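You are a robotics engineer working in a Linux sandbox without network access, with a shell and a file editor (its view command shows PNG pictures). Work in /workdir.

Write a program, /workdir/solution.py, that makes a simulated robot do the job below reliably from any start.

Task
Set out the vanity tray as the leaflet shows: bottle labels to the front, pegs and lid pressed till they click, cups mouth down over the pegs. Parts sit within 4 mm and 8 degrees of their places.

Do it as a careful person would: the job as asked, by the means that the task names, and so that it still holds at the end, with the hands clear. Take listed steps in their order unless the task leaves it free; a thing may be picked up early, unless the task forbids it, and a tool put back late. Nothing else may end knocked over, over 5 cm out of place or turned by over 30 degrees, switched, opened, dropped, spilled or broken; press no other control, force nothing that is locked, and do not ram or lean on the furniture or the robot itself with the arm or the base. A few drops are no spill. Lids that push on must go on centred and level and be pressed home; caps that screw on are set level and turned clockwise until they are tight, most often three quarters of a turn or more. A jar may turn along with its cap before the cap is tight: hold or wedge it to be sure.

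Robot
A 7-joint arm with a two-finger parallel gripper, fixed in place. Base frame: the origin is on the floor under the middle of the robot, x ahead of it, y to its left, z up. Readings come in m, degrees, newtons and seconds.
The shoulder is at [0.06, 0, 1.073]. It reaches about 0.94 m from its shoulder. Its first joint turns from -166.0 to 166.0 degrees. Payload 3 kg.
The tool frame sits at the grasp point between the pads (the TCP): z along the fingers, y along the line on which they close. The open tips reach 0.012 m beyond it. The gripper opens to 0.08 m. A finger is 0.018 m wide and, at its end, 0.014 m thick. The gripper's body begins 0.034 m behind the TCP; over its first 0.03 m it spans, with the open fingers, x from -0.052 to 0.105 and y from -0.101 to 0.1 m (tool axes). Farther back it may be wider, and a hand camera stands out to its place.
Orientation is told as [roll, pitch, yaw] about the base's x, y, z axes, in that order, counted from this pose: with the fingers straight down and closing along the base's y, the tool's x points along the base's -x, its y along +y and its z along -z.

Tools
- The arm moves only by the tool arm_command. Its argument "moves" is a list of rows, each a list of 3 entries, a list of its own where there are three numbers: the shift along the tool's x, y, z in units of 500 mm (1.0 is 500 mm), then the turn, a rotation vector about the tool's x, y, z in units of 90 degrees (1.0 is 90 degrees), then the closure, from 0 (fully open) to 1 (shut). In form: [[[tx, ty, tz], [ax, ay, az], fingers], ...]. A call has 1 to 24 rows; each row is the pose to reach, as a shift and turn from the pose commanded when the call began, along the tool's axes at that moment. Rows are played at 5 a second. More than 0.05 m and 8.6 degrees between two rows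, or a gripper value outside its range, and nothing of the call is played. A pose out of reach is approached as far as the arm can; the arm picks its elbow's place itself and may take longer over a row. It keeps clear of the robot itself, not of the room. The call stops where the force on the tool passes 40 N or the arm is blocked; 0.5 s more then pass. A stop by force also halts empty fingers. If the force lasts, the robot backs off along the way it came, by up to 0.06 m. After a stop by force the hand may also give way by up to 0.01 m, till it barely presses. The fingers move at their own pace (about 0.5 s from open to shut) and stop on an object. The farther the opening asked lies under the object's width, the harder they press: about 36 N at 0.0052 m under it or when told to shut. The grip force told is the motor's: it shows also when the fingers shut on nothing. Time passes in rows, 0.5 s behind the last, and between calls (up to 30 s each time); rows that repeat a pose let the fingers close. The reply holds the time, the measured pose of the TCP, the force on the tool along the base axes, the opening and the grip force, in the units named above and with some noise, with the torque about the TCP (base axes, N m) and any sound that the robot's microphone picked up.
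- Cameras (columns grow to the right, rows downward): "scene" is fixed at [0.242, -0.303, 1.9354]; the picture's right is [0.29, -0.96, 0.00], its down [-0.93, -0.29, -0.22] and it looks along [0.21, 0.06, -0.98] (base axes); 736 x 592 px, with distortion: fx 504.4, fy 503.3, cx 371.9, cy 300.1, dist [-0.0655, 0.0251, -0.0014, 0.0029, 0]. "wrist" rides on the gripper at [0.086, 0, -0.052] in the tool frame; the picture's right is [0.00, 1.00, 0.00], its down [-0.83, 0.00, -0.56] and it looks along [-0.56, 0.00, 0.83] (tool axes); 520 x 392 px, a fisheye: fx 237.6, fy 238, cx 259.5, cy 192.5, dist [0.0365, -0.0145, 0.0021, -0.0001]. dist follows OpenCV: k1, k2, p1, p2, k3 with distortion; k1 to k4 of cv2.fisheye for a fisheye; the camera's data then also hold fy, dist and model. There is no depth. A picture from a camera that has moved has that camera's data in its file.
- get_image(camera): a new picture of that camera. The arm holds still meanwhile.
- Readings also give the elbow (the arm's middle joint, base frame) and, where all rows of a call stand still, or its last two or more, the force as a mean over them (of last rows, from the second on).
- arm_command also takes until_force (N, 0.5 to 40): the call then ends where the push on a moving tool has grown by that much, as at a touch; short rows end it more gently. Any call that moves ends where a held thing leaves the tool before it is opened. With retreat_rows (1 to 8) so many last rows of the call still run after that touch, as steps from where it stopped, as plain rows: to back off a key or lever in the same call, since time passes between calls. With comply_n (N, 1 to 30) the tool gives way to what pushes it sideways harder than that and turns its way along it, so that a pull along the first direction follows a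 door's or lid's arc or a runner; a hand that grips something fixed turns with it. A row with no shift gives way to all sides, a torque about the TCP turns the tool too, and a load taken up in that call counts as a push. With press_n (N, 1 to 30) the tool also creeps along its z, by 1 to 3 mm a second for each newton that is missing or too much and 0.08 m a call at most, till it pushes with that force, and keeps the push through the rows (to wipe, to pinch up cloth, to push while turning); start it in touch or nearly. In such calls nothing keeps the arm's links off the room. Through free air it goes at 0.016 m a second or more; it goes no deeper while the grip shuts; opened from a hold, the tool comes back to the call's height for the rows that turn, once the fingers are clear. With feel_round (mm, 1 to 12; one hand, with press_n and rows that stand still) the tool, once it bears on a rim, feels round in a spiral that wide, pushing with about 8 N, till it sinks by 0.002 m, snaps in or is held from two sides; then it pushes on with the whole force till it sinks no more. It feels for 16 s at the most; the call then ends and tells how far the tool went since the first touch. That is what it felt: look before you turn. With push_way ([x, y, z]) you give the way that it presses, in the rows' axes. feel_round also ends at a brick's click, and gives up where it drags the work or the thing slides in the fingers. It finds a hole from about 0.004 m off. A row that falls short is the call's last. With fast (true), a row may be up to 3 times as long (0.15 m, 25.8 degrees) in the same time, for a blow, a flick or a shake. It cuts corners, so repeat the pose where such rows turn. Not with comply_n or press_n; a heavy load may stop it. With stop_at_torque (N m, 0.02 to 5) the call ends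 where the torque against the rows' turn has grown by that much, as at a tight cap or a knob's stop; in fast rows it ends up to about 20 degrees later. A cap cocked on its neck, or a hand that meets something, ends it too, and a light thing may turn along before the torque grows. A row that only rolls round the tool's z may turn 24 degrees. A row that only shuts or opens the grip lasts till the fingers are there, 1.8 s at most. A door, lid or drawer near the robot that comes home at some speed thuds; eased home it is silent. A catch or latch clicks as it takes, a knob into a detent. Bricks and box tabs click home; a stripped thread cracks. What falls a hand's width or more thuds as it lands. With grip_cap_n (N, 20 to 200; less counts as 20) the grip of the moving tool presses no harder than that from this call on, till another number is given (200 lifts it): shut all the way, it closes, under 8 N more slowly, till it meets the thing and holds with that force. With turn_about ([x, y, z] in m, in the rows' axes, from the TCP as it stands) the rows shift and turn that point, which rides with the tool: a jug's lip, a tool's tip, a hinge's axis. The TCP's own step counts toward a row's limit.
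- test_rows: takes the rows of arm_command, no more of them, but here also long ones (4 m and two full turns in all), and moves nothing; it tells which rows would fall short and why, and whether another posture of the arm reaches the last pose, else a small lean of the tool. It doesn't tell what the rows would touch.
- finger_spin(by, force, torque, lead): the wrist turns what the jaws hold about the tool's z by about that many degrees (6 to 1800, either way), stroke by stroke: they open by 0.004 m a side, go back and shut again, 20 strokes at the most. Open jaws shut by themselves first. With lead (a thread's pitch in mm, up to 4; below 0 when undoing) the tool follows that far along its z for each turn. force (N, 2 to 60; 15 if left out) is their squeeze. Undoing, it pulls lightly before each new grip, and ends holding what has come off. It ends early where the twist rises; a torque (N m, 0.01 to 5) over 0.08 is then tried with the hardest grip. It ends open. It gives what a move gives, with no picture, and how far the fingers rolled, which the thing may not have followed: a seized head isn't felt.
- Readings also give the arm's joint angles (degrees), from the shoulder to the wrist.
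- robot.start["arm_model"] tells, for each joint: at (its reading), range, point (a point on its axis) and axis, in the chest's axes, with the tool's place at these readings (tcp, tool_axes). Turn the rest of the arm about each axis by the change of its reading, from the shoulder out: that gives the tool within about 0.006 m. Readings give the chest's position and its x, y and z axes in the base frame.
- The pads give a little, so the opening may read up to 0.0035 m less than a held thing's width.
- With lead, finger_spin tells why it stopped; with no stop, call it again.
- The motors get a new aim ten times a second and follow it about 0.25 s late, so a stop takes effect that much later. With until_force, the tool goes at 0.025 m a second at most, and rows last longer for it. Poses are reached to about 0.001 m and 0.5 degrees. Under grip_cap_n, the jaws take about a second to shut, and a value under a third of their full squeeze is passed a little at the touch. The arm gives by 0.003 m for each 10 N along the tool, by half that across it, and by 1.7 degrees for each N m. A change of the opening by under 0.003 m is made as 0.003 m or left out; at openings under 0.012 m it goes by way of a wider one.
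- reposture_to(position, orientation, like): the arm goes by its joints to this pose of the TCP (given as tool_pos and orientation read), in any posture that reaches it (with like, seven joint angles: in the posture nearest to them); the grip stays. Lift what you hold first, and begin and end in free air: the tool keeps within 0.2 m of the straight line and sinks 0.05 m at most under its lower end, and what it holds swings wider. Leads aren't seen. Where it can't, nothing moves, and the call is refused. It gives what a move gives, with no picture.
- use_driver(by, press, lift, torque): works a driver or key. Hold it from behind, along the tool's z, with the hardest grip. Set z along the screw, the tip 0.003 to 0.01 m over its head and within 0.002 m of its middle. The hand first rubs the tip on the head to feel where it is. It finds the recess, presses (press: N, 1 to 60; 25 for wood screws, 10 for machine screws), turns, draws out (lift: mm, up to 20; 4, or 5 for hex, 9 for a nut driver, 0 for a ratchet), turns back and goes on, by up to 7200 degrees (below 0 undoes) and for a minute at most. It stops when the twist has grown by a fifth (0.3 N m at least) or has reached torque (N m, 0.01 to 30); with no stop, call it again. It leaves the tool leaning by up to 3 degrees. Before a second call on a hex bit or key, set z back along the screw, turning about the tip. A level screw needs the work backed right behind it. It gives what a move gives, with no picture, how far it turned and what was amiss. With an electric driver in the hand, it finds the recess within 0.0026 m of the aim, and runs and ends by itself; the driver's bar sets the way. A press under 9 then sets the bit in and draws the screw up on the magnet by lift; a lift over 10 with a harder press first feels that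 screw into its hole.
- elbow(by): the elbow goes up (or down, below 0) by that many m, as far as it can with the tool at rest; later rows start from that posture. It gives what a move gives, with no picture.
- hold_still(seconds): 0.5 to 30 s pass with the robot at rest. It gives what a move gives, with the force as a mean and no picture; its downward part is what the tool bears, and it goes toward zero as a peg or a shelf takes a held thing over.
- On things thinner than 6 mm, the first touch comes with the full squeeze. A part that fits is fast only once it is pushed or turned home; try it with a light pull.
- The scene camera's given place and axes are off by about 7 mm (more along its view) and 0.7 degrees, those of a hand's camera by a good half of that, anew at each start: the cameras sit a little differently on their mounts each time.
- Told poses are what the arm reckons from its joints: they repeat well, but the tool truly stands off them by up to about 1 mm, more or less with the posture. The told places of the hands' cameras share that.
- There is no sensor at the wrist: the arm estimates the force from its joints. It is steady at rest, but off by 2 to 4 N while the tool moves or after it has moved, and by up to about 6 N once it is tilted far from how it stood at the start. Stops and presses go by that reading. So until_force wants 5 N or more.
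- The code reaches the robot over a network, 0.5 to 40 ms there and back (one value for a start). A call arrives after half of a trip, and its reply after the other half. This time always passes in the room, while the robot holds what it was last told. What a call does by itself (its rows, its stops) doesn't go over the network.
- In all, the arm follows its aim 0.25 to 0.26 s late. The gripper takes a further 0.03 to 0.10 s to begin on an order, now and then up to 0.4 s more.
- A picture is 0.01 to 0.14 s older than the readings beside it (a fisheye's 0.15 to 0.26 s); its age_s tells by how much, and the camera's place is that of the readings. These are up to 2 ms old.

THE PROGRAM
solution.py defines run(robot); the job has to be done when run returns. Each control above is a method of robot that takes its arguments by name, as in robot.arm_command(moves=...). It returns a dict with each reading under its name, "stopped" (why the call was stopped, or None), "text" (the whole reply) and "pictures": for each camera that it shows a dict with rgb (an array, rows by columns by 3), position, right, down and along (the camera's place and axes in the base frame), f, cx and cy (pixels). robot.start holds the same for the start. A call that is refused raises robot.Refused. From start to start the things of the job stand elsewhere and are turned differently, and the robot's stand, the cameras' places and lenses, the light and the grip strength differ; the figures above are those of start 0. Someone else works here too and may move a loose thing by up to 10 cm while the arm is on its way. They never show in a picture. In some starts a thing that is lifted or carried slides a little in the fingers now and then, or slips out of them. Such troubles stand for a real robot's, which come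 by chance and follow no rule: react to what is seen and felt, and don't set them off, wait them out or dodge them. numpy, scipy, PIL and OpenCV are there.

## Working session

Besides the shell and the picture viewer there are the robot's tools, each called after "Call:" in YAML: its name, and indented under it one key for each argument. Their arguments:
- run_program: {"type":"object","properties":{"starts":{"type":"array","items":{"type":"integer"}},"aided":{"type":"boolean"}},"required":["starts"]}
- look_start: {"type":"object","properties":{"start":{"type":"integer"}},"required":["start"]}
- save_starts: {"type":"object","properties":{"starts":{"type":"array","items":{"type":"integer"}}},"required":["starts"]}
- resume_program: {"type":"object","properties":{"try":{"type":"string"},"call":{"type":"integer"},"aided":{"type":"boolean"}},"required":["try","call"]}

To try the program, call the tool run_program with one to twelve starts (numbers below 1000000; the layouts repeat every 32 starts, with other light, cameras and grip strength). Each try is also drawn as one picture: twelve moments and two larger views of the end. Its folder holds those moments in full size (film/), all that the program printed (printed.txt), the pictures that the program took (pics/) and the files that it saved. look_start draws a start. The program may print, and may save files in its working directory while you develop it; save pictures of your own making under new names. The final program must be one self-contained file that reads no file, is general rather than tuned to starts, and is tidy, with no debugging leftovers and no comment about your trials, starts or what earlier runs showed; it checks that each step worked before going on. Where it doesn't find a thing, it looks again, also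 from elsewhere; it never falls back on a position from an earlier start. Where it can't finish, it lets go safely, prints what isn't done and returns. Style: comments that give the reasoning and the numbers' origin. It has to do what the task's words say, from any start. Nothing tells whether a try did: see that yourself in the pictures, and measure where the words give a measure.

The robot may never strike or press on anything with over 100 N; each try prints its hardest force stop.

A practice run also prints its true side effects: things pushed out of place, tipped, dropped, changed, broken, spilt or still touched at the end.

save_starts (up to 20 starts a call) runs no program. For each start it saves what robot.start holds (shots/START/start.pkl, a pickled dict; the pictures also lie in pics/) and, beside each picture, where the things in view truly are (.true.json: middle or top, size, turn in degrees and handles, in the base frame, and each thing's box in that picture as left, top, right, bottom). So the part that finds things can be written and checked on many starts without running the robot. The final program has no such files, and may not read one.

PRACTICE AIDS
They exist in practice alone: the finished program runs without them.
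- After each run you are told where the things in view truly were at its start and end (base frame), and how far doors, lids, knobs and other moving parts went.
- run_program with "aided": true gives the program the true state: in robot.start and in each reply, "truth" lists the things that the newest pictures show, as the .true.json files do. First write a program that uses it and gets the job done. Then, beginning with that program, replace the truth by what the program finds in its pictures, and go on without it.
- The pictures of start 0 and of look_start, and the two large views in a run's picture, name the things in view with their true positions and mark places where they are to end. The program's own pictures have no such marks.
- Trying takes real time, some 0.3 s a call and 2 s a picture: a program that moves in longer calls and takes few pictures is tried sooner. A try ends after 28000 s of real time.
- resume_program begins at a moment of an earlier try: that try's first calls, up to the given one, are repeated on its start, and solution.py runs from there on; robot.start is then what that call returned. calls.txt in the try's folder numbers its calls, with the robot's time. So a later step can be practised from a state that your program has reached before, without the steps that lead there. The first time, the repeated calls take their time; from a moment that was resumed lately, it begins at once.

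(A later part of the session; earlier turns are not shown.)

```bash
cd /workdir; cat src/d_find.py src/e_arm.py
```

```text
# ----------------------------------------------------------------------------------------------
# Finding things
# ----------------------------------------------------------------------------------------------

FOUND = 0.2


def note(*words):
    print(*words)


def likeness(tints, colour):
    """From 0 to 1. Shade and gloss change brightness a lot, and strong colours more than pale ones."""
    spread = 0.09 + 0.22 * np.hypot(*colour[:2])
    return np.exp(-0.5 * (((tints - np.float32(colour)) / np.float32([spread, spread, 0.55])) ** 2).sum(-1))


def colour_match(thing, T, views, others=()):
    """How well the pictures show the thing's colour, were it at T."""
    core = transform(T, np.reshape(thing.kind.core, (-1, 3)) * MM)
    match = [likeness(view.tint(view.sample(view.project(core[view.clear(core, others)])[0])), thing.colour)
             for view in views] if len(core) else [[1.0]]
    match = np.concatenate(match)
    return match.mean() if len(match) else 0.0


class Search:
    """Seeks upright things on a patch of the counter.

    The pictures are laid on level planes. On the plane at the height of a thing's top, that top
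    shows in its true form and in the same place in all of them, while everything else blurs."""

    def __init__(self, views, frame, size, cell, others=()):
        self.views, self.frame, self.cell, self.others = views, frame, cell, list(others)
        x, y = (np.arange(-side / 2, side / 2, cell) for side in size)
        self.grid = np.stack(np.meshgrid(x, y, 0.0), -1)[:, :, 0].astype(np.float32)
        self.planes = {}

    def plane(self, height):
        """At this height (mm): the edges, as doubled directions, and the tints."""
        if height not in self.planes:
            points = transform(self.frame, self.grid + height * MM * UP)
            total = np.full(points.shape[:2], 0.3, np.float32)
            edges, tints = np.zeros(total.shape, np.complex64), np.zeros(points.shape, np.float32)
            for view in self.views:
                sparse = points[1::3, 1::3]
                clear = view.clear(sparse.reshape(-1, 3), self.others).reshape(sparse.shape[:2])
                if not clear.any():
                    continue
                distance = np.linalg.norm(sparse - view.eye, axis=2)
                # A picture counts by the pixels that it spends on the place.
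                weight = clear * (view.eye[2] - sparse[..., 2]).clip(0) / distance ** 3
                weight = cv2.resize(weight.astype(np.float32), points.shape[1::-1])
                blur = 0.35 * self.cell * view.focal[0] / max(distance[clear].min(), 0.1)
                image = cv2.GaussianBlur(view.rgb, (0, 0), max(blur, 0.6))
                laid = view.sample(view.project(points)[0], image)
                slope = (cv2.Sobel(laid, -1, 1, 0) + 1j * cv2.Sobel(laid, -1, 0, 1)) / 8
                doubled = (slope ** 2).mean(2)
                edges += weight * doubled / (np.abs(doubled) + 5.0)     # 5: the grain's level
                tints += weight[..., None] * view.tint(laid)
                total += weight
            self.planes[height] = edges / total, tints / total[..., None]
        return self.planes[height]

    def candidates(self, thing, count, foot=0, turn=None):
        """The likeliest poses of the thing, best first: foot so high (mm), turned by up to turn."""
        kind, shape = thing.kind, thing.kind.shape
        crown = np.flatnonzero(~shape.hides(0.4 * UP, shape.points, -0.4 * MM)
                               & (np.abs(shape.tangents[:, 2]) < 0.1))
        crown = crown[::len(crown) // 90 + 1]
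        points, tangents = shape.points[crown], shape.tangents[crown]
        core = np.reshape(kind.core, (-1, 3)) * MM
        size = np.linalg.norm(points[:, :2], axis=1).max()
        turn = turn or kind.period * DEG / 2
        yaws = np.arange(-turn, turn, 1.5 * self.cell / size) if turn else [0.0]
        pad = int(size / self.cell) + 3
        rows, columns = self.grid.shape[:2]

        def padded(image):
            return np.pad(cv2.GaussianBlur(image.astype(np.float32), (0, 0), 0.7), pad)

        def window(image, point):
            column, row = np.rint(point[:2] / self.cell).astype(int) + pad
            return image[row:row + rows, column:column + columns]

        def levels(samples):
            return [3 * round((z / MM + foot) / 3) for z in samples[:, 2]]

        edge_levels, core_levels = levels(points), levels(core)
        edges = {z: (padded(self.plane(z)[0].real), padded(self.plane(z)[0].imag))
                 for z in set(edge_levels)}
        colours = {z: padded(likeness(self.plane(z)[1], thing.colour) ** 0.5) for z in set(core_levels)}
        best, best_yaw = np.full((rows, columns), -1.0, np.float32), np.zeros((rows, columns))
        for yaw in yaws:
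            axes = rotation(yaw * UP).T
            score = np.zeros((rows, columns), np.float32)
            for point, (x, y, _), z in zip(points @ axes, tangents @ axes, edge_levels):
                for image, factor in zip(edges[z], (y * y - x * x, -2 * x * y)):
                    cv2.scaleAdd(window(image, point), factor / len(points), score, score)
            if len(core):
                score *= sum(window(colours[z], point)
                             for point, z in zip(core @ axes, core_levels)) / len(core)
            best_yaw[score > best] = yaw
            best = np.maximum(best, score)
        peaks = np.argwhere((best == cv2.dilate(best, np.ones((7, 7), np.uint8))) & (best > 0.01))
        peaks = sorted(map(tuple, peaks), key=lambda at: -best[at])[:count]
        return [self.frame @ upright(*self.grid[at][:2], foot * MM, best_yaw[at]) for at in peaks]


ROUND_ABOUT = np.arange(0, 360, 2) * DEG


def label_misfit(bottle, T, view, others=()):
    """For each turn of the label from the -y of T: how badly that would explain the picture.

    The wall is unrolled and compared with pale paper that reaches 62 degrees to either side. On
    the white bottle the paper does not show, and its three lines of centred print serve instead."""
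    normals = np.stack([np.sin(ROUND_ABOUT), -np.cos(ROUND_ABOUT), 0 * ROUND_ABOUT], 1)
    heights = np.arange(21.0, 57.0, 0.5)
    wall = transform(T, (13.9 * normals[:, None] + heights[:, None] * UP) * MM)
    sight = view.eye - wall[:, len(heights) // 2]
    facing = (unit(sight) * (normals @ T[:3, :3].T)).sum(1)
    clear = view.clear(wall[:, 4::8].reshape(-1, 3), others).reshape(len(wall), -1).all(1)
    # A column counts by the square of the pixels that a degree of it takes up.
    weight = clear * (facing > 0.25) * (0.1 * facing / np.linalg.norm(sight, axis=1)) ** 2
    tints = view.tint(view.sample(view.project(wall)[0]))

    def compare(seen, half_width):
        apart = np.abs(wrap(ROUND_ABOUT[:, None] - ROUND_ABOUT)) / DEG
        return (np.clip((half_width - apart) / 6 + 0.5, 0, 1) - seen.clip(0, 1)) ** 2 @ weight

    if bottle.colour != WHITE:
        own = np.array(bottle.colour[:2])
        return 3 * compare(1.6 - 2 * np.median(tints[..., :2], 1) @ own / (own @ own), 62)
    # Print is darker than the blank paper over and under it, whatever the shading.
    ink = cv2.morphologyEx(cv2.GaussianBlur(tints[..., 2], (0, 0), 1.5), cv2.MORPH_BLACKHAT, np.ones((1, 19)))
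    misfit = 0
    for height, half_width in ((50, 35), (37.5, 47), (27.5, 25)):
        line = grey_closing(ink[:, np.abs(heights - height) < 2.6].max(1), 5, mode="wrap")
        misfit = misfit + compare((line - 0.02) / 0.06, half_width)
    return misfit


def face_label(bottle, views, others=()):
    """Adds these pictures to what is known of the label, and turns the bottle's pose to match."""
    misfit = bottle.label + sum(label_misfit(bottle, bottle.pose, view, others) for view in views)
    # Where several turns fit alike, as on a side not yet seen, take the middle one.
    best = gaussian_filter1d(misfit, 1, mode="wrap") + 0.02 * gaussian_filter1d(misfit, 20, mode="wrap")
    bottle.label = np.roll(misfit, -best.argmin())
    bottle.pose = bottle.pose @ upright(0, 0, 0, ROUND_ABOUT[best.argmin()])


class World:
    """What is known of where things are."""

    def __init__(self):
        self.things = make_things()
        self.tray = self.things["tray"]
        self.counter = COUNTER

    def obstacles(self, *but):
        return [(thing.kind.shape, thing.pose) for thing in self.things.values()
                if thing.pose is not None and thing not in but]

    def terrain(self, *but):
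        return Terrain(self.obstacles(*but), self.counter)

    def seat(self, thing, turn=0):
        host, *place = thing.seat
        return self.things[host].pose @ upright(*np.array(place) * MM, turn * DEG)

    def refine(self, thing, T, views, doubt=3 * MM, but=()):
        """Fits a resting thing that is within about doubt of T: its pose and a rating from 0 to 1."""
        kind, others = thing.kind, self.obstacles(thing, *but)
        corners = transform(T, kind.shape.corners())
        middle = (corners.min(0) + corners.max(0)) / 2
        views = sorted((view for view in views if view.project(corners)[1].any()),
                       key=lambda view: np.linalg.norm(view.eye - middle))[:7]
        if not views:
            return T, 0.0
        reach = np.clip(1.5 * doubt * views[0].focal[0] / np.linalg.norm(views[0].eye - middle), 3, 14)
        size = np.linalg.norm(corners[:, :2] - middle[:2], axis=1).max()
        turns = kind.period or lean_of(T) > 10 * DEG
        # Parts have play in a holder, and so may lean.
        lean = 1.5 * DEG if T[2, 3] > self.counter + 3 * MM else 0
        T, fit = fit_pose(kind.shape, T, views, [doubt, doubt, 0.3 * MM, lean, lean, bool(turns) * doubt / size],
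                          np.rint(np.geomspace(reach, 2, 4)), others)
        return T, fit.support * colour_match(thing, T, views, others) * min(fit.count / 30, 1)

    def vacant(self, thing, T):
        """Whether no other thing is known to be where this one would be."""
        inner = transform(T, thing.kind.shape.corners().mean(0)[None])
        return not any(shape.hides(transform(inverse(at), inner + MM), transform(inverse(at), inner), 0)[0]
                       for shape, at in self.obstacles(thing))

    def best(self, thing, guesses, views, doubt=3 * MM):
        rated = [self.refine(thing, T, views, doubt) for T in guesses if self.vacant(thing, T)]
        return max(rated, key=lambda pair: pair[1], default=(None, 0.0))

    def take_stock(self, views):
        """Finds all things that have no pose yet."""
        def settle(thing, guesses, doubt=3 * MM):
            T, rating = self.best(thing, guesses, views, doubt)
            if rating < 0.3: note("found", thing.name, round(rating, 2))
            if rating > FOUND:
                thing.pose = T

        leaflet = self.things["leaflet"]
        if leaflet.pose is None:    # it stands behind the tray, facing the front
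            search = Search(views, self.tray.pose @ pose((0.1, 0.25, 0)), (1.0, 0.4), 5 * MM, self.obstacles())
            settle(leaflet, search.candidates(leaflet, 3, turn=35 * DEG), 8 * MM)
        # White things show faintly on the white counter, so they are sought once the rest is masked.
        for white in (False, True):
            search = Search(views, self.tray.pose @ pose((0, 0.03, 0)), (1.36, 0.66), 2.5 * MM, self.obstacles())
            for thing in self.things.values():
                if thing.pose is None and thing is not leaflet and (thing.colour == WHITE) == white:
                    if thing.home and self.things[thing.home[0]].pose is not None:
                        holder, x, z = thing.home
                        settle(thing, [self.things[holder].pose @ pose((x * MM, 0, z * MM))], 2 * MM)
                    if thing.pose is None:
                        settle(thing, search.candidates(thing, 10 if white else 4))
                    if thing.kind is BOTTLE and thing.pose is not None:
                        face_label(thing, views, self.obstacles(thing))


# ----------------------------------------------------------------------------------------------
# The arm
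# ----------------------------------------------------------------------------------------------

FINGERS_DOWN = np.diag([-1.0, 1.0, -1.0])   # the tool's axes at orientation [0, 0, 0]
FULL_OPENING = 0.08
STRETCHED = 27 * DEG    # joint 4 where upper arm and forearm are in line
SWIVEL = 0.25           # the elbow's readiness to swing aside, which it must near a straight wrist


class Trouble(Exception):
    """A step did not go as planned; whoever asked for it looks again and tries anew."""


def tool_axes(yaw, tilt=0.0, roll=0.0):
    """Fingers down, then tilted so that the hand leans to its camera's side, then turned by yaw."""
    return Rotation.from_euler("xyz", [roll, -tilt, yaw]).as_matrix() @ FINGERS_DOWN


def tool_angles(T):
    roll, pitch, yaw = Rotation.from_matrix(T[:3, :3] @ FINGERS_DOWN).as_euler("xyz")
    return np.array([yaw, -pitch, roll])


def finger_shape(opening):
    """Both fingers in the tool frame: pads with straight backs, on links that slant outwards."""
    shape, half = Shape(), opening / MM / 2
    for side in (-1, 1):
        def section(inner, outer, z, width=18.0):
            return rectangle(width, outer - inner, z, y=side * (half + (inner + outer) / 2))
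        shape.solid(section(0, 14, 12), section(0, 15, -7))
        shape.solid(section(0, 15, -7), section(12, 26, -22, 21))
        shape.solid(section(12, 26, -22, 21), section(12, 26, -34, 21))
    return shape


def hand_shape(spare=0.0):
    """The hand without its fingers in the tool frame, larger by spare (mm) on all sides."""
    def section(x0, x1, width, z):
        return rectangle(x1 - x0 + 2 * spare, width + 2 * spare, z + spare, x=(x0 + x1) / 2)
    shape = Shape()
    shape.solid(section(-21, 21, 204, -34), section(-32, 32, 204, -100))    # body
    shape.solid(section(-52, 0, 36, -45), section(-52, 0, 36, -100))        # box on its back
    shape.solid(section(66, 108, 36, -38), section(66, 108, 36, -90))       # camera
    shape.solid(section(20, 80, 24, -62), section(20, 80, 24, -100))        # its bracket
    shape.solid(section(-45, 45, 200, -100), section(-45, 45, 200, -150))   # flange, grip, cable
    return shape.solid(circle(46 + spare, -150, sides=12), circle(46 + spare, -290, sides=12))


# What of the hand its own camera sees: the underside of the body.
PALM = Shape().solid(rectangle(46, 204, -34), rectangle(50, 204, -60))


class Chain:
    """The arm's kinematics, for many poses at once, with the elbow up (joint 3 near zero)."""

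    def __init__(self, start):
        model, chest = start["arm_model"], np.array(start["chest position"])
        self.at = np.radians(model["at"])
        self.low, self.high = np.radians(model["range"]).T
        self.points = np.array(model["point"]) + chest
        self.axes = unit(np.array(model["axis"], float))
        self.tool = pose(np.array(model["tcp"]) + chest, np.array(model["tool_axes"]).T)
        self.shoulder = self.points[1]

    def forward(self, joints):
        """Tool positions and axes, and a point on each joint's axis with its direction."""
        R, t = np.tile(np.eye(3), (len(joints), 1, 1)), np.zeros((len(joints), 3))
        points, axes = [], []
        for point, axis, angle in zip(self.points, self.axes, (joints - self.at).T):
            points.append(R @ point + t)
            axes.append(R @ axis)
            R = R @ Rotation.from_rotvec(np.outer(angle, axis)).as_matrix()
            t = points[-1] - R @ point
        return R @ self.tool[:3, 3] + t, R @ self.tool[:3, :3], np.stack(points, 1), np.stack(axes, 1)

    def polar(self, positions):
        x, y = (positions[..., i] - self.shoulder[i] for i in (0, 1))
        return np.arctan2(y, x), np.hypot(x, y)

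    def solve(self, tools):
        """Joint angles for these tool poses, and which of them are reached with room to spare."""
        bearing = self.polar(tools[:, :3, 3])[0]
        joints = np.tile(np.radians([0, 20, 0, 110, 0, 50, 0.0]), (len(tools), 1))
        joints[:, 0] = bearing
        joints[:, 6] = bearing - np.arctan2(-tools[:, 0, 1], tools[:, 1, 1])
        miss, busy = np.zeros(len(tools)), np.arange(len(tools))
        for _ in range(40):
            position, R, points, axes = self.forward(joints[busy])
            turn = Rotation.from_matrix(tools[busy, :3, :3] @ R.transpose(0, 2, 1)).as_rotvec()
            error = np.hstack([tools[busy, :3, 3] - position, 0.3 * turn])
            miss[busy] = np.linalg.norm(error, axis=1)
            J = np.concatenate([np.cross(axes, position[:, None] - points), 0.3 * axes], 2)
            J[:, 2] *= SWIVEL
            damped = J.transpose(0, 2, 1) @ J + (2e-5 + 0.01 * miss[busy, None, None]) * np.eye(6)
            step = (J @ np.linalg.solve(damped, error[..., None]))[..., 0]
            step[:, 2] *= SWIVEL
            joints[busy] += step / np.maximum(1, np.abs(step).max(1) / 0.4)[:, None]
            joints[busy, 3] = joints[busy, 3].clip(STRETCHED + 3 * DEG, None)
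            busy = busy[miss[busy] > 0.3 * MM]
            if not len(busy):
                break
        middle = (self.low + self.high) / 2
        joints = middle + wrap(joints - middle)
        room = np.minimum(joints - self.low, self.high - joints)
        return joints, (miss < 0.5 * MM) & (room.min(1) > 4 * DEG) & (room[:, 6] > 10 * DEG)

    def wrist_points(self, joints):
        """Points on the underside of the wrist housing and the forearm, taken as a row of balls."""
        _, _, points, axes = self.forward(joints)
        ball = np.vstack([circle(np.cos(a), -np.sin(a), sides=n)
                          for a, n in ((0, 12), (0.6, 10), (1.1, 6), (np.pi / 2, 1))])
        # How far back along the forearm, how far to its side, and the radius (m).
        balls = [(0, -0.01, 0.054), (0, 0.04, 0.056), (0, 0.085, 0.056), (0.06, 0.09, 0.045),
                 (0.13, 0.07, 0.045), (0.2, 0.02, 0.06), (0.27, 0, 0.062)]
        return np.concatenate([(points[:, 5] - back * axes[:, 4] + side * axes[:, 5])[:, None]
                               + radius * ball for back, side, radius in balls], 1)


class Arm:
    """Moves the tool through poses given in the base frame, and takes the hand's pictures."""

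    def __init__(self, robot):
        self.robot = robot
        self.chain = Chain(robot.start)
        self.state = robot.start
        self.opening = self.width       # what the fingers are asked for with the next rows
        self.mount = inverse(self.tool) @ View(robot.start["pictures"]["wrist"]).told
        self.mount_error = np.eye(4)    # from the told camera to the true one

    @property
    def tool(self):
        roll, pitch, yaw = np.radians(self.state["orientation"])
        return pose(self.state["tool_pos"], tool_axes(yaw, -pitch, roll))

    @property
    def joints(self):
        return np.radians(self.state["joint angles"])

    @property
    def width(self):
        return self.state["width"]

    def look(self):
        view = View(self.robot.get_image(camera="wrist")["pictures"]["wrist"])
        view.camera = view.told @ self.mount_error
        view.tool = view.told @ inverse(self.mount)
        view.own = [(PALM, view.tool), (finger_shape(self.width), view.tool)]
        return view

    def command(self, rows, **options):
        self.state = self.robot.arm_command(
            moves=[[list(map(float, row[:3] / 0.5)), list(map(float, row[3:] / (90 * DEG))),
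                    float(np.clip(1 - self.opening / FULL_OPENING, 0, 1))] for row in rows], **options)
        return self.state

    def follow(self, poses, stride=0.045, **options):
        """Goes straight from pose to pose; tells whether it got to the last one unstopped."""
        path, last = [], self.tool
        for T in poses:
            distance, angle = gap(last, T)
            count = int(max(distance / stride, angle / (8.1 * DEG))) + 1
            turn = Rotation.from_matrix(last[:3, :3].T @ T[:3, :3]).as_rotvec()
            path += [pose(last[:3, 3] + share * (T[:3, 3] - last[:3, 3]),
                          last[:3, :3] @ rotation(share * turn))
                     for share in np.arange(1, count + 1) / count]
            last = T
        path.append(last)   # a still row, so that the next picture, which is old, shows no motion
        for first in range(0, len(path), 24):
            # Rows count from the commanded pose. Counting them from the measured one instead
            # also takes out what the last move fell short by.
            steps = [inverse(self.tool) @ T for T in path[first:first + 24]]
            self.command([np.append(T[:3, 3], Rotation.from_matrix(T[:3, :3]).as_rotvec())
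                          for T in steps], **options)
            distance, angle = gap(self.tool, path[first:first + 24][-1])
            if self.state["stopped"] or distance > 8 * MM or angle > 3 * DEG:
                return False
        return True

    def set_opening(self, opening, **options):
        self.opening = opening
        self.command([np.zeros(6)] * 2, **options)

    def tidy_elbow(self):
        """Brings the arm back to the posture that the plans assume, if it has drifted from it."""
        joints, reached = self.chain.solve(self.tool[None])
        if reached[0] and np.abs(joints[0] - self.joints).max() > 20 * DEG:
            try:
                self.state = self.robot.reposture_to(
                    position=self.state["tool_pos"], orientation=self.state["orientation"],
                    like=np.degrees(joints[0]).tolist())
            except self.robot.Refused:
                pass    # the posture that it has reaches this pose as well
```

```bash
cd /workdir; cat src/f_plan.py src/g_job.py src/z_run.py
```

```text
# ----------------------------------------------------------------------------------------------
# Keeping clear of things
# ----------------------------------------------------------------------------------------------

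HAND_SKIN = hand_shape(spare=3).skin(9 * MM)
FINGER_SKIN = finger_shape(2 * MM).skin(4 * MM)


def gripper_skin(opening):
    spread = np.sign(FINGER_SKIN) * [0, opening / 2 - MM, 0]
    return np.vstack([HAND_SKIN, FINGER_SKIN + spread])


class Terrain:
    """The height of whatever stands on the counter. The hand only ever goes up and down between
    things, so a pose is free, with the whole way down to it, if the hand stays over this surface."""

    CELL = 2 * MM
    ORIGIN = np.array([-0.4, -1.2])
    MARGINS = (2, 4, 8, 14, 24)     # mm to the side

    def __init__(self, things, floor):
        self.height = np.full((900, 1200), floor, np.float32)
        for shape, T in things:
            corners = transform(T, shape.corners())
            (i0, j0), (i1, j1) = self.cells(corners.min(0) - 2 * MM), self.cells(corners.max(0) + 4 * MM)
            i, j = np.mgrid[i0:i1, j0:j1]
            top = corners[:, 2].max() + 0.01
            sky = np.stack([i * self.CELL + self.ORIGIN[0], j * self.CELL + self.ORIGIN[1],
                            np.full(i.shape, top)], -1).reshape(-1, 3)
            drop = shape.entry(transform(inverse(T), sky), transform(inverse(T), sky - UP), 0.5 * MM)
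            self.height[i0:i1, j0:j1] = np.maximum(self.height[i0:i1, j0:j1], top - drop.reshape(i.shape))
        self.widened = {}

    def cells(self, points):
        index = np.rint((points[..., :2] - self.ORIGIN) / self.CELL).astype(int)
        return index[..., 0].clip(0, 899), index[..., 1].clip(0, 1199)

    def headroom(self, points, margin):
        """For each set of points: how far it is above everything within margin (mm) of it."""
        if margin not in self.widened:
            disc = cv2.getStructuringElement(cv2.MORPH_ELLIPSE, (margin + 1, margin + 1))
            self.widened[margin] = cv2.dilate(self.height, disc)
        return (points[..., 2] - self.widened[margin][self.cells(points)]).min(-1)

    def margin(self, points):
        """For each set of points: the widest of the margins (mm) that it keeps, or 0."""
        kept, free = np.zeros(len(points)), np.arange(len(points))
        for margin in self.MARGINS:
            free = free[self.headroom(points[free], margin) > 0.5 * MM]
            kept[free] = margin
        return kept


def carried(tools, points):
    """Points of the tool frame, for each of many tool poses."""
    return points @ tools[:, :3, :3].transpose(0, 2, 1) + tools[:, None, :3, 3]


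def plan_route(chain, terrain, start, joints, goal, skin):
    """Tool poses from start to goal that keep the skin points over everything, or None.

    The tool swings round the shoulder, so that the first joint does most of the work. Where that
    is out of reach, it is first drawn in to where the arm is most nimble, and turned there."""
    end_joints, reached = chain.solve(goal[None])
    if not reached[0]:
        return None
    a, b = (np.array([*chain.polar(T[:3, 3]), T[2, 3], *tool_angles(T)]) for T in (start, goal))
    # Of the two ways round, take the one that the last joint's range allows.
    turn = (b[0] - a[0]) - (end_joints[0, 6] - joints[6])
    b[3] = a[3] + turn + wrap(b[3] - a[3] - turn)
    for radius in (None, 0.62, 0.5, 0.7):
        stations = [a, b]
        if radius:
            stations[1:1] = [np.array([s[0], radius, *s[2:]]) for s in (a, b)]
        course = [a]
        for p, q in zip(stations, stations[1:]):
            length = np.hypot((q[0] - p[0]) * max(p[1], q[1]), q[1] - p[1])
            rows = int(max(length / 0.043, np.linalg.norm(q[3:] - p[3:]) / (7.8 * DEG))) + 1
            course += list(np.linspace(p, q, 3 * rows + 1)[1:])     # three checks to a row
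        tools = np.array([pose([chain.shoulder[0] + r * np.cos(bearing),
                                chain.shoulder[1] + r * np.sin(bearing), z], tool_axes(*angles))
                          for bearing, r, z, *angles in course])
        short = 0.025 - terrain.headroom(carried(tools, skin), 24)
        for _ in range(3):
            need = np.maximum(tools[:, 2, 3] + short, min(a[2], b[2]))
            need[[0, -1]] = np.maximum(need[[0, -1]], [a[2], b[2]])
            need = cv2.dilate(need[None], np.ones((1, 7)))[0]
            # Up once and down once, and no higher than it takes.
            tools[:, 2, 3] = np.minimum(np.maximum.accumulate(need),
                                        np.maximum.accumulate(need[::-1])[::-1])
            way, reached = chain.solve(tools)
            short = np.maximum(0.01 - terrain.headroom(chain.wrist_points(way), 14), 0)
            if short.max() < MM:
                break
        if reached[3:].all() and short.max() < MM and np.abs(np.diff(way[3:, 6])).max(initial=0) < 1:
            # The arm lags behind its rows; it waits a row at either corner, so as not to cut it.
            return [tools[0], *tools[::3], tools[-1], goal]
    return None


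# ----------------------------------------------------------------------------------------------
# Choosing grips
# ----------------------------------------------------------------------------------------------

@dataclass(eq=False)
class Grip:
    tool: np.ndarray    # in the part's frame
    hold: Hold
    cost: float

    @property
    def opening(self):
        return (self.hold.width + 2 * self.hold.spare) * MM


@cache
def grips_of(kind):
    grips = []
    for hold in kind.holds:
        for tilt in np.radians(hold.tilts):
            # The tips end 12 mm beyond the TCP and are 18 mm wide.
            z = hold.tips + 12 * np.cos(tilt) + 9 * abs(np.sin(tilt))
            for off in {0, -hold.slack, hold.slack}:
                grips += [Grip(upright(hold.x * MM, 0, z * MM, yaw * DEG) @ pose((off * MM, 0, 0), tool_axes(0, tilt)),
                               hold, hold.cost + abs(tilt / (18 * DEG)) ** 1.5 + 2 * bool(off))
                          for yaw in hold.yaws]
    return grips


@dataclass
class Move:
    """One carry: into the seat, facing so (turn), or else aside, to stand at spot."""
    cost: float
    thing: Thing = None
    grip: Grip = None
    turn: float = None
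    spot: np.ndarray = None


NO_MOVE = Move(np.inf)


class Planner:
    """Weighs the ways in which one part can be taken and set down. A cost of 1 is about as bad as
    a hand tilted by 18 degrees or passing within 8 mm of something."""

    CROWDING = {24: 0, 14: 0.3, 8: 1, 4: 2.5, 2: 6, 0: np.inf}  # the cost of each margin (mm)

    def __init__(self, chain, world, thing, ignore=()):
        self.chain, self.world, self.thing = chain, world, thing
        self.terrain = world.terrain(thing, *ignore)
        self.grips = [grip for grip in grips_of(thing.kind) if grip not in thing.failed]
        self.seats = [world.seat(thing, turn) for turn in thing.turns]

    def costs(self, grips, poses):
        """How awkward each grip is with the part at each pose; inf where it can't be done."""
        costs = np.full((len(grips), len(poses)), np.inf)
        tools = (np.array(poses) @ np.reshape([grip.tool for grip in grips], (-1, 1, 4, 4))).reshape(-1, 4, 4)
        openings = np.repeat([grip.opening for grip in grips], len(poses))
        for opening in set(openings):
            # Round parts bring the hand to the same pose in many ways.
            index = np.flatnonzero(openings == opening)
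            _, first, same = np.unique(tools[index].round(4) + 0.0, axis=0,
                                       return_index=True, return_inverse=True)
            batches = np.array_split(tools[index[first]], len(first) // 200 + 1)
            costs.flat[index] = np.concatenate([self.tool_costs(b, opening) for b in batches])[same.ravel()]
        return costs

    def tool_costs(self, tools, opening):
        margins = self.terrain.margin(carried(tools, gripper_skin(opening)))
        costs = np.array([self.CROWDING[margin] for margin in margins], float)
        free = np.flatnonzero(np.isfinite(costs))
        if len(free):
            joints, reached = self.chain.solve(tools[free])
            wrist = self.chain.wrist_points(joints)
            costs[free[~reached | (self.terrain.headroom(wrist, 8) < 4 * MM)]] = np.inf
            # Corrections need room in the joints: mind a nearly stretched or tightly folded elbow.
            elbow = joints[:, 3] / DEG
            costs[free] += (np.maximum(0, 52 - elbow) / 9) ** 2 + np.maximum(0, elbow - 150) / 4
        return costs

    def own_costs(self, T):
        """Each grip's own cost; inf if with the part at T the hand would meet the part itself."""
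        itself = Terrain([(self.thing.kind.shape, T)], 0)
        return np.array([grip.cost if itself.headroom(transform(T @ grip.tool, gripper_skin(grip.opening)), 2) > 0
                         else np.inf for grip in self.grips])

    @cached_property
    def taking(self):
        return self.costs(self.grips, [self.thing.pose])[:, 0] + self.own_costs(self.thing.pose)

    @cached_property
    def seating(self):
        costs = np.full((len(self.grips), len(self.seats)), np.inf)
        final = np.flatnonzero([grip.hold.final for grip in self.grips])
        costs[final] = self.costs([self.grips[i] for i in final], self.seats)
        return costs

    def load(self, grip):
        """The skin of the hand with the part in it."""
        part = transform(inverse(grip.tool), self.thing.kind.shape.skin(7 * MM))
        return np.vstack([gripper_skin(grip.opening), part])

    def cheapest(self, costs, grips, goals):
        """Of a table of costs by grip and goal, the least one for which there is a way, too."""
        for i, j in np.stack(np.unravel_index(costs.argsort(None, kind="stable")[:12], costs.shape), 1):
            start, goal = self.thing.pose @ grips[i].tool, goals[j] @ grips[i].tool
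            if np.isfinite(costs[i, j]) and plan_route(self.chain, self.terrain, start, self.chain.solve(start[None])[0][0],
                                                       goal, self.load(grips[i])):
                return costs[i, j], grips[i], j
        return np.inf, None, 0

    def direct(self):
        cost, grip, j = self.cheapest(self.taking[:, None] + self.seating, self.grips, self.seats)
        return Move(cost, self.thing, grip, turn=self.thing.turns[j])

    def aside(self, places):
        """To one of these places, turned so that the part can be seated from there."""
        if not self.thing.kind.stands or not len(places):
            return NO_MOVE
        spots = [upright(*place, self.world.counter, yaw) for place in places for yaw in np.arange(12) * 30 * DEG]
        onward = self.seating.min(1) + self.own_costs(spots[0])
        first, second = self.taking.argsort()[:8], onward.argsort()[:8]
        # If the seat is hemmed in for now, any turn will do.
        later = np.minimum((self.costs([self.grips[i] for i in second], spots) + onward[second, None]).min(0), 20)
        grips = [self.grips[i] for i in first]
        cost, grip, j = self.cheapest(self.taking[first, None] + self.costs(grips, spots) + later, grips, spots)
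        return Move(cost, self.thing, grip, spot=spots[j])

    def free_places(self, shun=()):
        """Roomy places within easy reach, where the counter is sure to be: amid the things as found."""
        size = np.linalg.norm(self.thing.kind.shape.corners()[:, :2], axis=1).max()
        places = np.mgrid[-0.2:1:0.015, -1:1:0.015].reshape(2, -1).T
        places = places[self.world.extent.find_simplex(places) >= 0]
        low, tall = (cv2.distanceTransform((self.terrain.height < self.world.counter + height).astype(np.uint8),
                                           cv2.DIST_L2, 3)[self.terrain.cells(places)] * Terrain.CELL
                     for height in (2 * MM, 40 * MM))
        merit = np.minimum(tall, 0.12) - 0.5 * np.maximum(np.abs(self.chain.polar(places)[1] - 0.57) - 0.1, 0)
        for point in shun:
            merit -= np.maximum(0.22 - np.linalg.norm(places - point[:2], axis=1), 0)
        merit[low < size + 12 * MM] = -np.inf
        chosen = []
        while len(chosen) < 4 and np.isfinite(merit.max()):
            chosen.append(places[merit.argmax()])
            merit[np.linalg.norm(places - chosen[-1], axis=1) < 0.09] = -np.inf
        return chosen

    def ease(self):
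        return self.taking.min() + self.seating.min()


def next_move(chain, world, thing):
    """The next carry on the way to having this part seated: straight there if that is easy enough,
    else to a place where it can be taken anew, or else of another part that is in the way."""
    planner = Planner(chain, world, thing)
    move = planner.direct()
    if move.cost < 8:
        return move
    if np.isfinite(planner.ease()):
        move = min(move, planner.aside(planner.free_places()), key=lambda m: m.cost + 4 * (m.spot is not None))
    if move.cost < 14:
        return move
    ends = [thing.pose[:3, 3], planner.seats[0][:3, 3]]
    loose = [other for other in world.things.values() if other is not thing and other.seat
             and other.pose is not None and not other.seated and other.kind.stands]
    # Imagine all loose parts gone, then put back those that do no harm, the farthest first.
    loose.sort(key=lambda other: -np.linalg.norm(other.pose[:3, 3] - ends, axis=1).min())
    limit = Planner(chain, world, thing, loose).ease() + 3
    for other in list(loose) if planner.ease() > limit else []:
        rest = [each for each in loose if each is not other]
        if Planner(chain, world, thing, rest).ease() <= limit:
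            loose = rest
    for other in reversed(loose) if planner.ease() > limit else []:
        clearing = Planner(chain, world, other)
        cleared = clearing.aside(clearing.free_places(shun=ends))
        if np.isfinite(cleared.cost):
            return cleared
    return move


# ----------------------------------------------------------------------------------------------
# The job
# ----------------------------------------------------------------------------------------------

class Job:
    def __init__(self, robot):
        self.arm = Arm(robot)
        self.world = World()
        self.holding = None     # the thing in the fingers ...
        self.held = None        # ... and its pose in the tool frame

    # Getting about ---------------------------------------------------------------------------

    def travel(self, goal):
        arm = self.arm
        skin = gripper_skin(max(arm.width, arm.opening))
        if self.holding:
            skin = np.vstack([skin, transform(self.held, self.holding.kind.shape.skin(7 * MM))])
        route = plan_route(arm.chain, self.world.terrain(self.holding), arm.tool, arm.joints, goal, skin)
        if route is None:
            raise Trouble("there is no way to get there")
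        if not arm.follow(route):
            raise Trouble(f"the arm did not get there ({arm.state['stopped']})")

    def fly(self, position, yaw, tilt):
        """Takes a picture from high over everything; yaw counts from the bearing."""
        arm = self.arm
        bearing, radius = arm.chain.polar(np.array(position))
        for radius in np.clip(radius, 0.40, 0.74) + np.array([0, -0.05, 0.05, -0.1, 0.1, -0.16]):
            place = arm.chain.shoulder[:2] + radius * np.array([np.cos(bearing), np.sin(bearing)])
            goal = pose([*place, position[2]], tool_axes(bearing + yaw, tilt))
            route = plan_route(arm.chain, self.world.terrain(), arm.tool, arm.joints, goal, gripper_skin(arm.width))
            if route:
                arm.follow(route)
                arm.tidy_elbow()
                break
        return arm.look()

    def lower(self, poses, force=6):
        """Goes gently through these poses till it touches; tells how far it stopped short."""
        arm = self.arm
        for _ in range(4):
            before = arm.tool
            # The force reading jumps by some newtons as the arm sets off, so a stop is a touch
            # only if a second try gets no farther.
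            if arm.follow(poses, stride=4 * MM, until_force=force) or gap(before, arm.tool)[0] < 0.8 * MM:
                break
            note("   touch", arm.state["stopped"], round(1000 * (arm.tool[2, 3] - poses[-1][2, 3]), 1), arm.state["ft_force"])
            poses = poses[-1:]
        return arm.tool[2, 3] - poses[-1][2, 3]

    # Surveying -------------------------------------------------------------------------------

    def find_tray(self):
        self.arm.follow([shifted(self.arm.tool, (1.12 - self.arm.tool[2, 3]) * UP)])
        tray = self.world.tray
        for bearing in np.radians([20, -20, 55, -55, 0]):
            out = np.array([np.cos(bearing), np.sin(bearing)])
            view = self.fly((*(self.arm.chain.shoulder[:2] + 0.52 * out), 1.14), 0, -10 * DEG)
            search = Search([view], upright(*0.5 * out, COUNTER, bearing), (1.0, 1.2), 5 * MM)
            for T in search.candidates(tray, 3):
                T, fit = fit_pose(TRAY.shape, T, [view], [0.01, 0.01, 0.01, 0.01, 0.01, 0.05], (5, 3, 2))
                if fit.support > 0.6 and fit.count > 250:
                    tray.pose = upright(*T[:2, 3], COUNTER, yaw_of(T))
                    return view
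        raise Trouble("the tray is nowhere to be seen")

    def calibrate(self, views):
        """Finds how the hand camera really sits, and the tray, from pictures taken all round it."""
        def placing(step):
            error = pose(step[:3], rotation(step[3:6]))
            tray = nudged(start, step[6:], pose(start[:3, 3]))
            return [(view, view.told @ error, tray) for view in views]

        start = self.world.tray.pose
        # The mount is off by about 4 mm and 0.4 degrees; the tray lies flat on the counter.
        sigma = [5 * MM] * 3 + [0.5 * DEG] * 3 + [0.01, 0.01, 2 * MM, 0, 0, 2 * DEG]
        fit = fit_edges(TRAY.shape, placing, sigma, (12, 9, 6, 4, 3, 2, 2))
        self.arm.mount_error = pose(fit.step[:3], rotation(fit.step[3:6]))
        self.world.tray.pose = placing(fit.step)[0][2]
        self.world.counter = self.world.tray.pose[2, 3]
        for view in views:
            view.camera = view.told @ self.arm.mount_error
        return fit

    def survey(self):
        views = [self.find_tray()]
        tray = self.world.tray
        over = transform(tray.pose, (0, -0.04, 0.29))
        views += [self.fly(over, yaw * DEG, tilt * DEG) for yaw, tilt in ((-85, 0), (0, 18), (0, -25), (90, 0), (175, 0))]
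        self.calibrate(views)
        for x, y, yaw, tilt in [(0.44, 0, 175, -22), (0.22, 0.02, 175, -22), (-0.2, 0.1, 175, -22), (-0.42, 0.08, 175, -22),
                                (-0.44, -0.12, 0, -15), (-0.22, -0.16, 0, -15), (0.2, -0.16, 0, -15), (0.44, -0.14, 0, -15)]:
            views.append(self.fly(transform(tray.pose, (x, y, 0.34)), yaw * DEG, tilt * DEG))
        self.world.take_stock(views)
        self.world.extent = Delaunay([thing.pose[:2, 3] for thing in self.world.things.values() if thing.pose is not None])

    def relocate(self, thing, view):
        """Seeks a thing that is not where it was."""
        world, last = self.world, thing.pose
        views = [view]
        for yaw in (0, 180, 90):
            views.append(self.fly((*last[:2, 3], world.counter + 0.3), yaw * DEG, -20 * DEG))
            search = Search(views, upright(*last[:2, 3], world.counter), (0.36, 0.36), 2 * MM, world.obstacles(thing))
            T, rating = world.best(thing, search.candidates(thing, 6, foot=(last[2, 3] - world.counter) / MM), views)
            note("   relocate", thing.name, rating, T is not None and (T[:3, 3] - last[:3, 3]) * 1000)
            if rating > 0.35:
                thing.pose, thing.label = T, 0
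                return
        raise Trouble(f"the {thing.name} is lost")

    # Taking ----------------------------------------------------------------------------------

    def over(self, thing, tool):
        """The tool raised till its finger tips are clear of the thing's top."""
        top = transform(thing.pose, thing.kind.shape.corners())[:, 2].max()
        return shifted(tool, max(top + 0.03 - tool[2, 3], 0.02) * UP)

    def approach(self, move):
        """Hovers over the part and looks; tells whether it is as the move was planned for."""
        thing, world, planned = move.thing, self.world, move.thing.pose
        self.arm.opening = move.grip.opening
        self.travel(self.over(thing, planned @ move.grip.tool))
        view = self.arm.look()
        T, rating = world.refine(thing, planned, [view])
        note(f"  hover {thing.name} rating {rating:.2f} shift", 1000 * (T[:3, 3] - planned[:3, 3]), round(wrap(yaw_of(T) - yaw_of(planned)) / DEG, 1))
        if rating < FOUND:
            self.relocate(thing, view)
            return False
        thing.pose = T
        if thing.kind is BOTTLE:
            face_label(thing, [view], world.obstacles(thing))
        distance, angle = gap(planned, thing.pose)
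        return distance < 4 * MM and angle < 7 * DEG

    def take(self, move):
        thing, arm, grip = move.thing, self.arm, move.grip
        tool = thing.pose @ grip.tool
        short = self.lower([shifted(tool, (arm.tool[2, 3] - tool[2, 3]) * UP), tool], force=8)
        if short > 3 * MM:
            raise Trouble("the hand met something on its way down")
        arm.set_opening(0)
        note(f"  grip short {short * 1000:.1f} width {arm.width * 1000:.1f} of {grip.hold.width} force {arm.state['gripper_force']}")
        # The pads give, and so the opening reads up to 3.5 mm under the width.
        if not -5 < arm.width / MM - grip.hold.width < 3:
            raise Trouble("the fingers did not close on it")
        self.holding, self.held = thing, inverse(arm.tool) @ thing.pose
        view = arm.look()
        T, fit = fit_pose(thing.kind.shape, thing.pose, [view], [MM, MM, 0.3 * MM, 0.5 * DEG, 0.5 * DEG, 2 * DEG],
                          (5, 3, 2, 2), self.world.obstacles(thing))
        note(f"  closed support {fit.support:.2f} n {fit.count}", 1000 * fit.step[:3], fit.step[3:] / DEG)
        self.held = inverse(view.tool) @ T

    def gauge(self, view):
        """Finds how the part sits in the fingers now."""
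        thing = self.holding
        sigma = [1.5 * MM, 0.5 * MM, 1.5 * MM, 1 * DEG, 2 * DEG, 1 * DEG]
        T, fit = fit_pose(thing.kind.shape, view.tool @ self.held, [view], sigma, (8, 5, 3, 2, 2),
                          self.world.obstacles(thing), frame=view.tool)
        note(f"  gauge support {fit.support:.2f} n {fit.count}", 1000 * fit.step[:3], fit.step[3:] / DEG, "foot", 1000 * (T[:3, 3] - (view.tool @ self.held)[:3, 3]))
        thing.pose = T
        if thing.kind is BOTTLE:
            thing.label = 0
            face_label(thing, [view])
            note("  label", round(wrap(yaw_of(thing.pose) - yaw_of(T)) / DEG))
        self.held = inverse(view.tool) @ thing.pose

    # Setting down ----------------------------------------------------------------------------

    def clear_of(self, tool, room):
        """The tool raised till the part that it holds is so far over all that is under it."""
        part = transform(tool @ self.held, self.holding.kind.shape.skin(7 * MM))
        return shifted(tool, (room - self.world.terrain(self.holding).headroom(part, 2)) * UP)

    def release(self, move):
        thing, arm = self.holding, self.arm
        thing.pose = arm.tool @ self.held
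        arm.set_opening(move.grip.opening)
        self.holding = None
        arm.follow([self.over(thing, arm.tool)], stride=0.012)

    def set_aside(self, move):
        self.travel(self.clear_of(move.spot @ inverse(self.held), 0.015))
        self.gauge(self.arm.look())
        goal = move.spot @ inverse(self.held)
        self.lower([shifted(goal, 0.01 * UP), shifted(goal, -3 * MM * UP)])
        self.release(move)
        move.thing.pose = move.spot

    def seat(self, move):
        thing, arm, world = move.thing, self.arm, self.world
        host = world.things[thing.seat[0]]

        def aim(height):
            return shifted(world.seat(thing, move.turn) @ inverse(self.held), height * UP)

        def check():
            view = arm.look()
            self.gauge(view)
            T, rating = world.refine(host, host.pose, [view], 1.5 * MM)
            note(f"  host {rating:.2f}", 1000 * (T[:3, 3] - host.pose[:3, 3]), "error", 1000 * (thing.pose[:3, 3] - (T @ inverse(host.pose) @ world.seat(thing))[:3, 3]))
            host.pose = T

        rim = thing.depth * MM
        self.travel(self.clear_of(aim(0), 0.015))
        check()
        arm.follow([aim(arm.tool[2, 3] - aim(0)[2, 3]), aim(rim + 4 * MM)], stride=0.012)
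        check()
        short = self.lower([aim(rim + 3 * MM), aim(-3 * MM)]) - 3 * MM
        note(f"  lowered short {short * 1000:.1f} of {thing.depth}")
        if thing.clicks or short > rim - 2.5 * MM:
            down = arm.tool[:3, :3].T @ -UP
            state = arm.command([np.zeros(6)] * 3, press_n=22 if thing.clicks else 8, feel_round=3, push_way=down.tolist())
            note("  felt", state["stopped"], state["text"][:700])
            note(f"  now short {(arm.tool[2, 3] - aim(0)[2, 3]) * 1000:.1f}")
        self.release(move)
        view = arm.look()
        seat = world.seat(thing, move.turn)
        T, fit = fit_pose(thing.kind.shape, seat, [view], [1.5 * MM, 1.5 * MM, 3 * MM, 1.5 * DEG, 1.5 * DEG, 3 * DEG], (6, 4, 2, 2), world.obstacles(thing))
        note(f"  check support {fit.support:.2f} n {fit.count}", 1000 * fit.step[:3], fit.step[3:] / DEG)
        thing.pose, thing.seated = seat, True

    def see_to(self, thing):
        for _ in range(8):
            if thing.seated:
                return
            move = next_move(self.arm.chain, self.world, thing)
            if move.grip is None:
                raise Trouble(f"there is no way to take the {thing.name}")
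            note(move.thing.name, "aside" if move.spot is not None else "seat", "cost %.1f" % move.cost, "width", move.grip.hold.width, "angles", (tool_angles(move.grip.tool) / DEG).round(), "call", len(_LOG["calls"]))
            if self.approach(move):
                self.take(move)
                self.seat(move) if move.spot is None else self.set_aside(move)

    def work(self):
        self.survey()
        for thing in self.world.things.values():
            if thing.seat:
                self.see_to(thing)


def run(robot):
    Job(robot).work()
```

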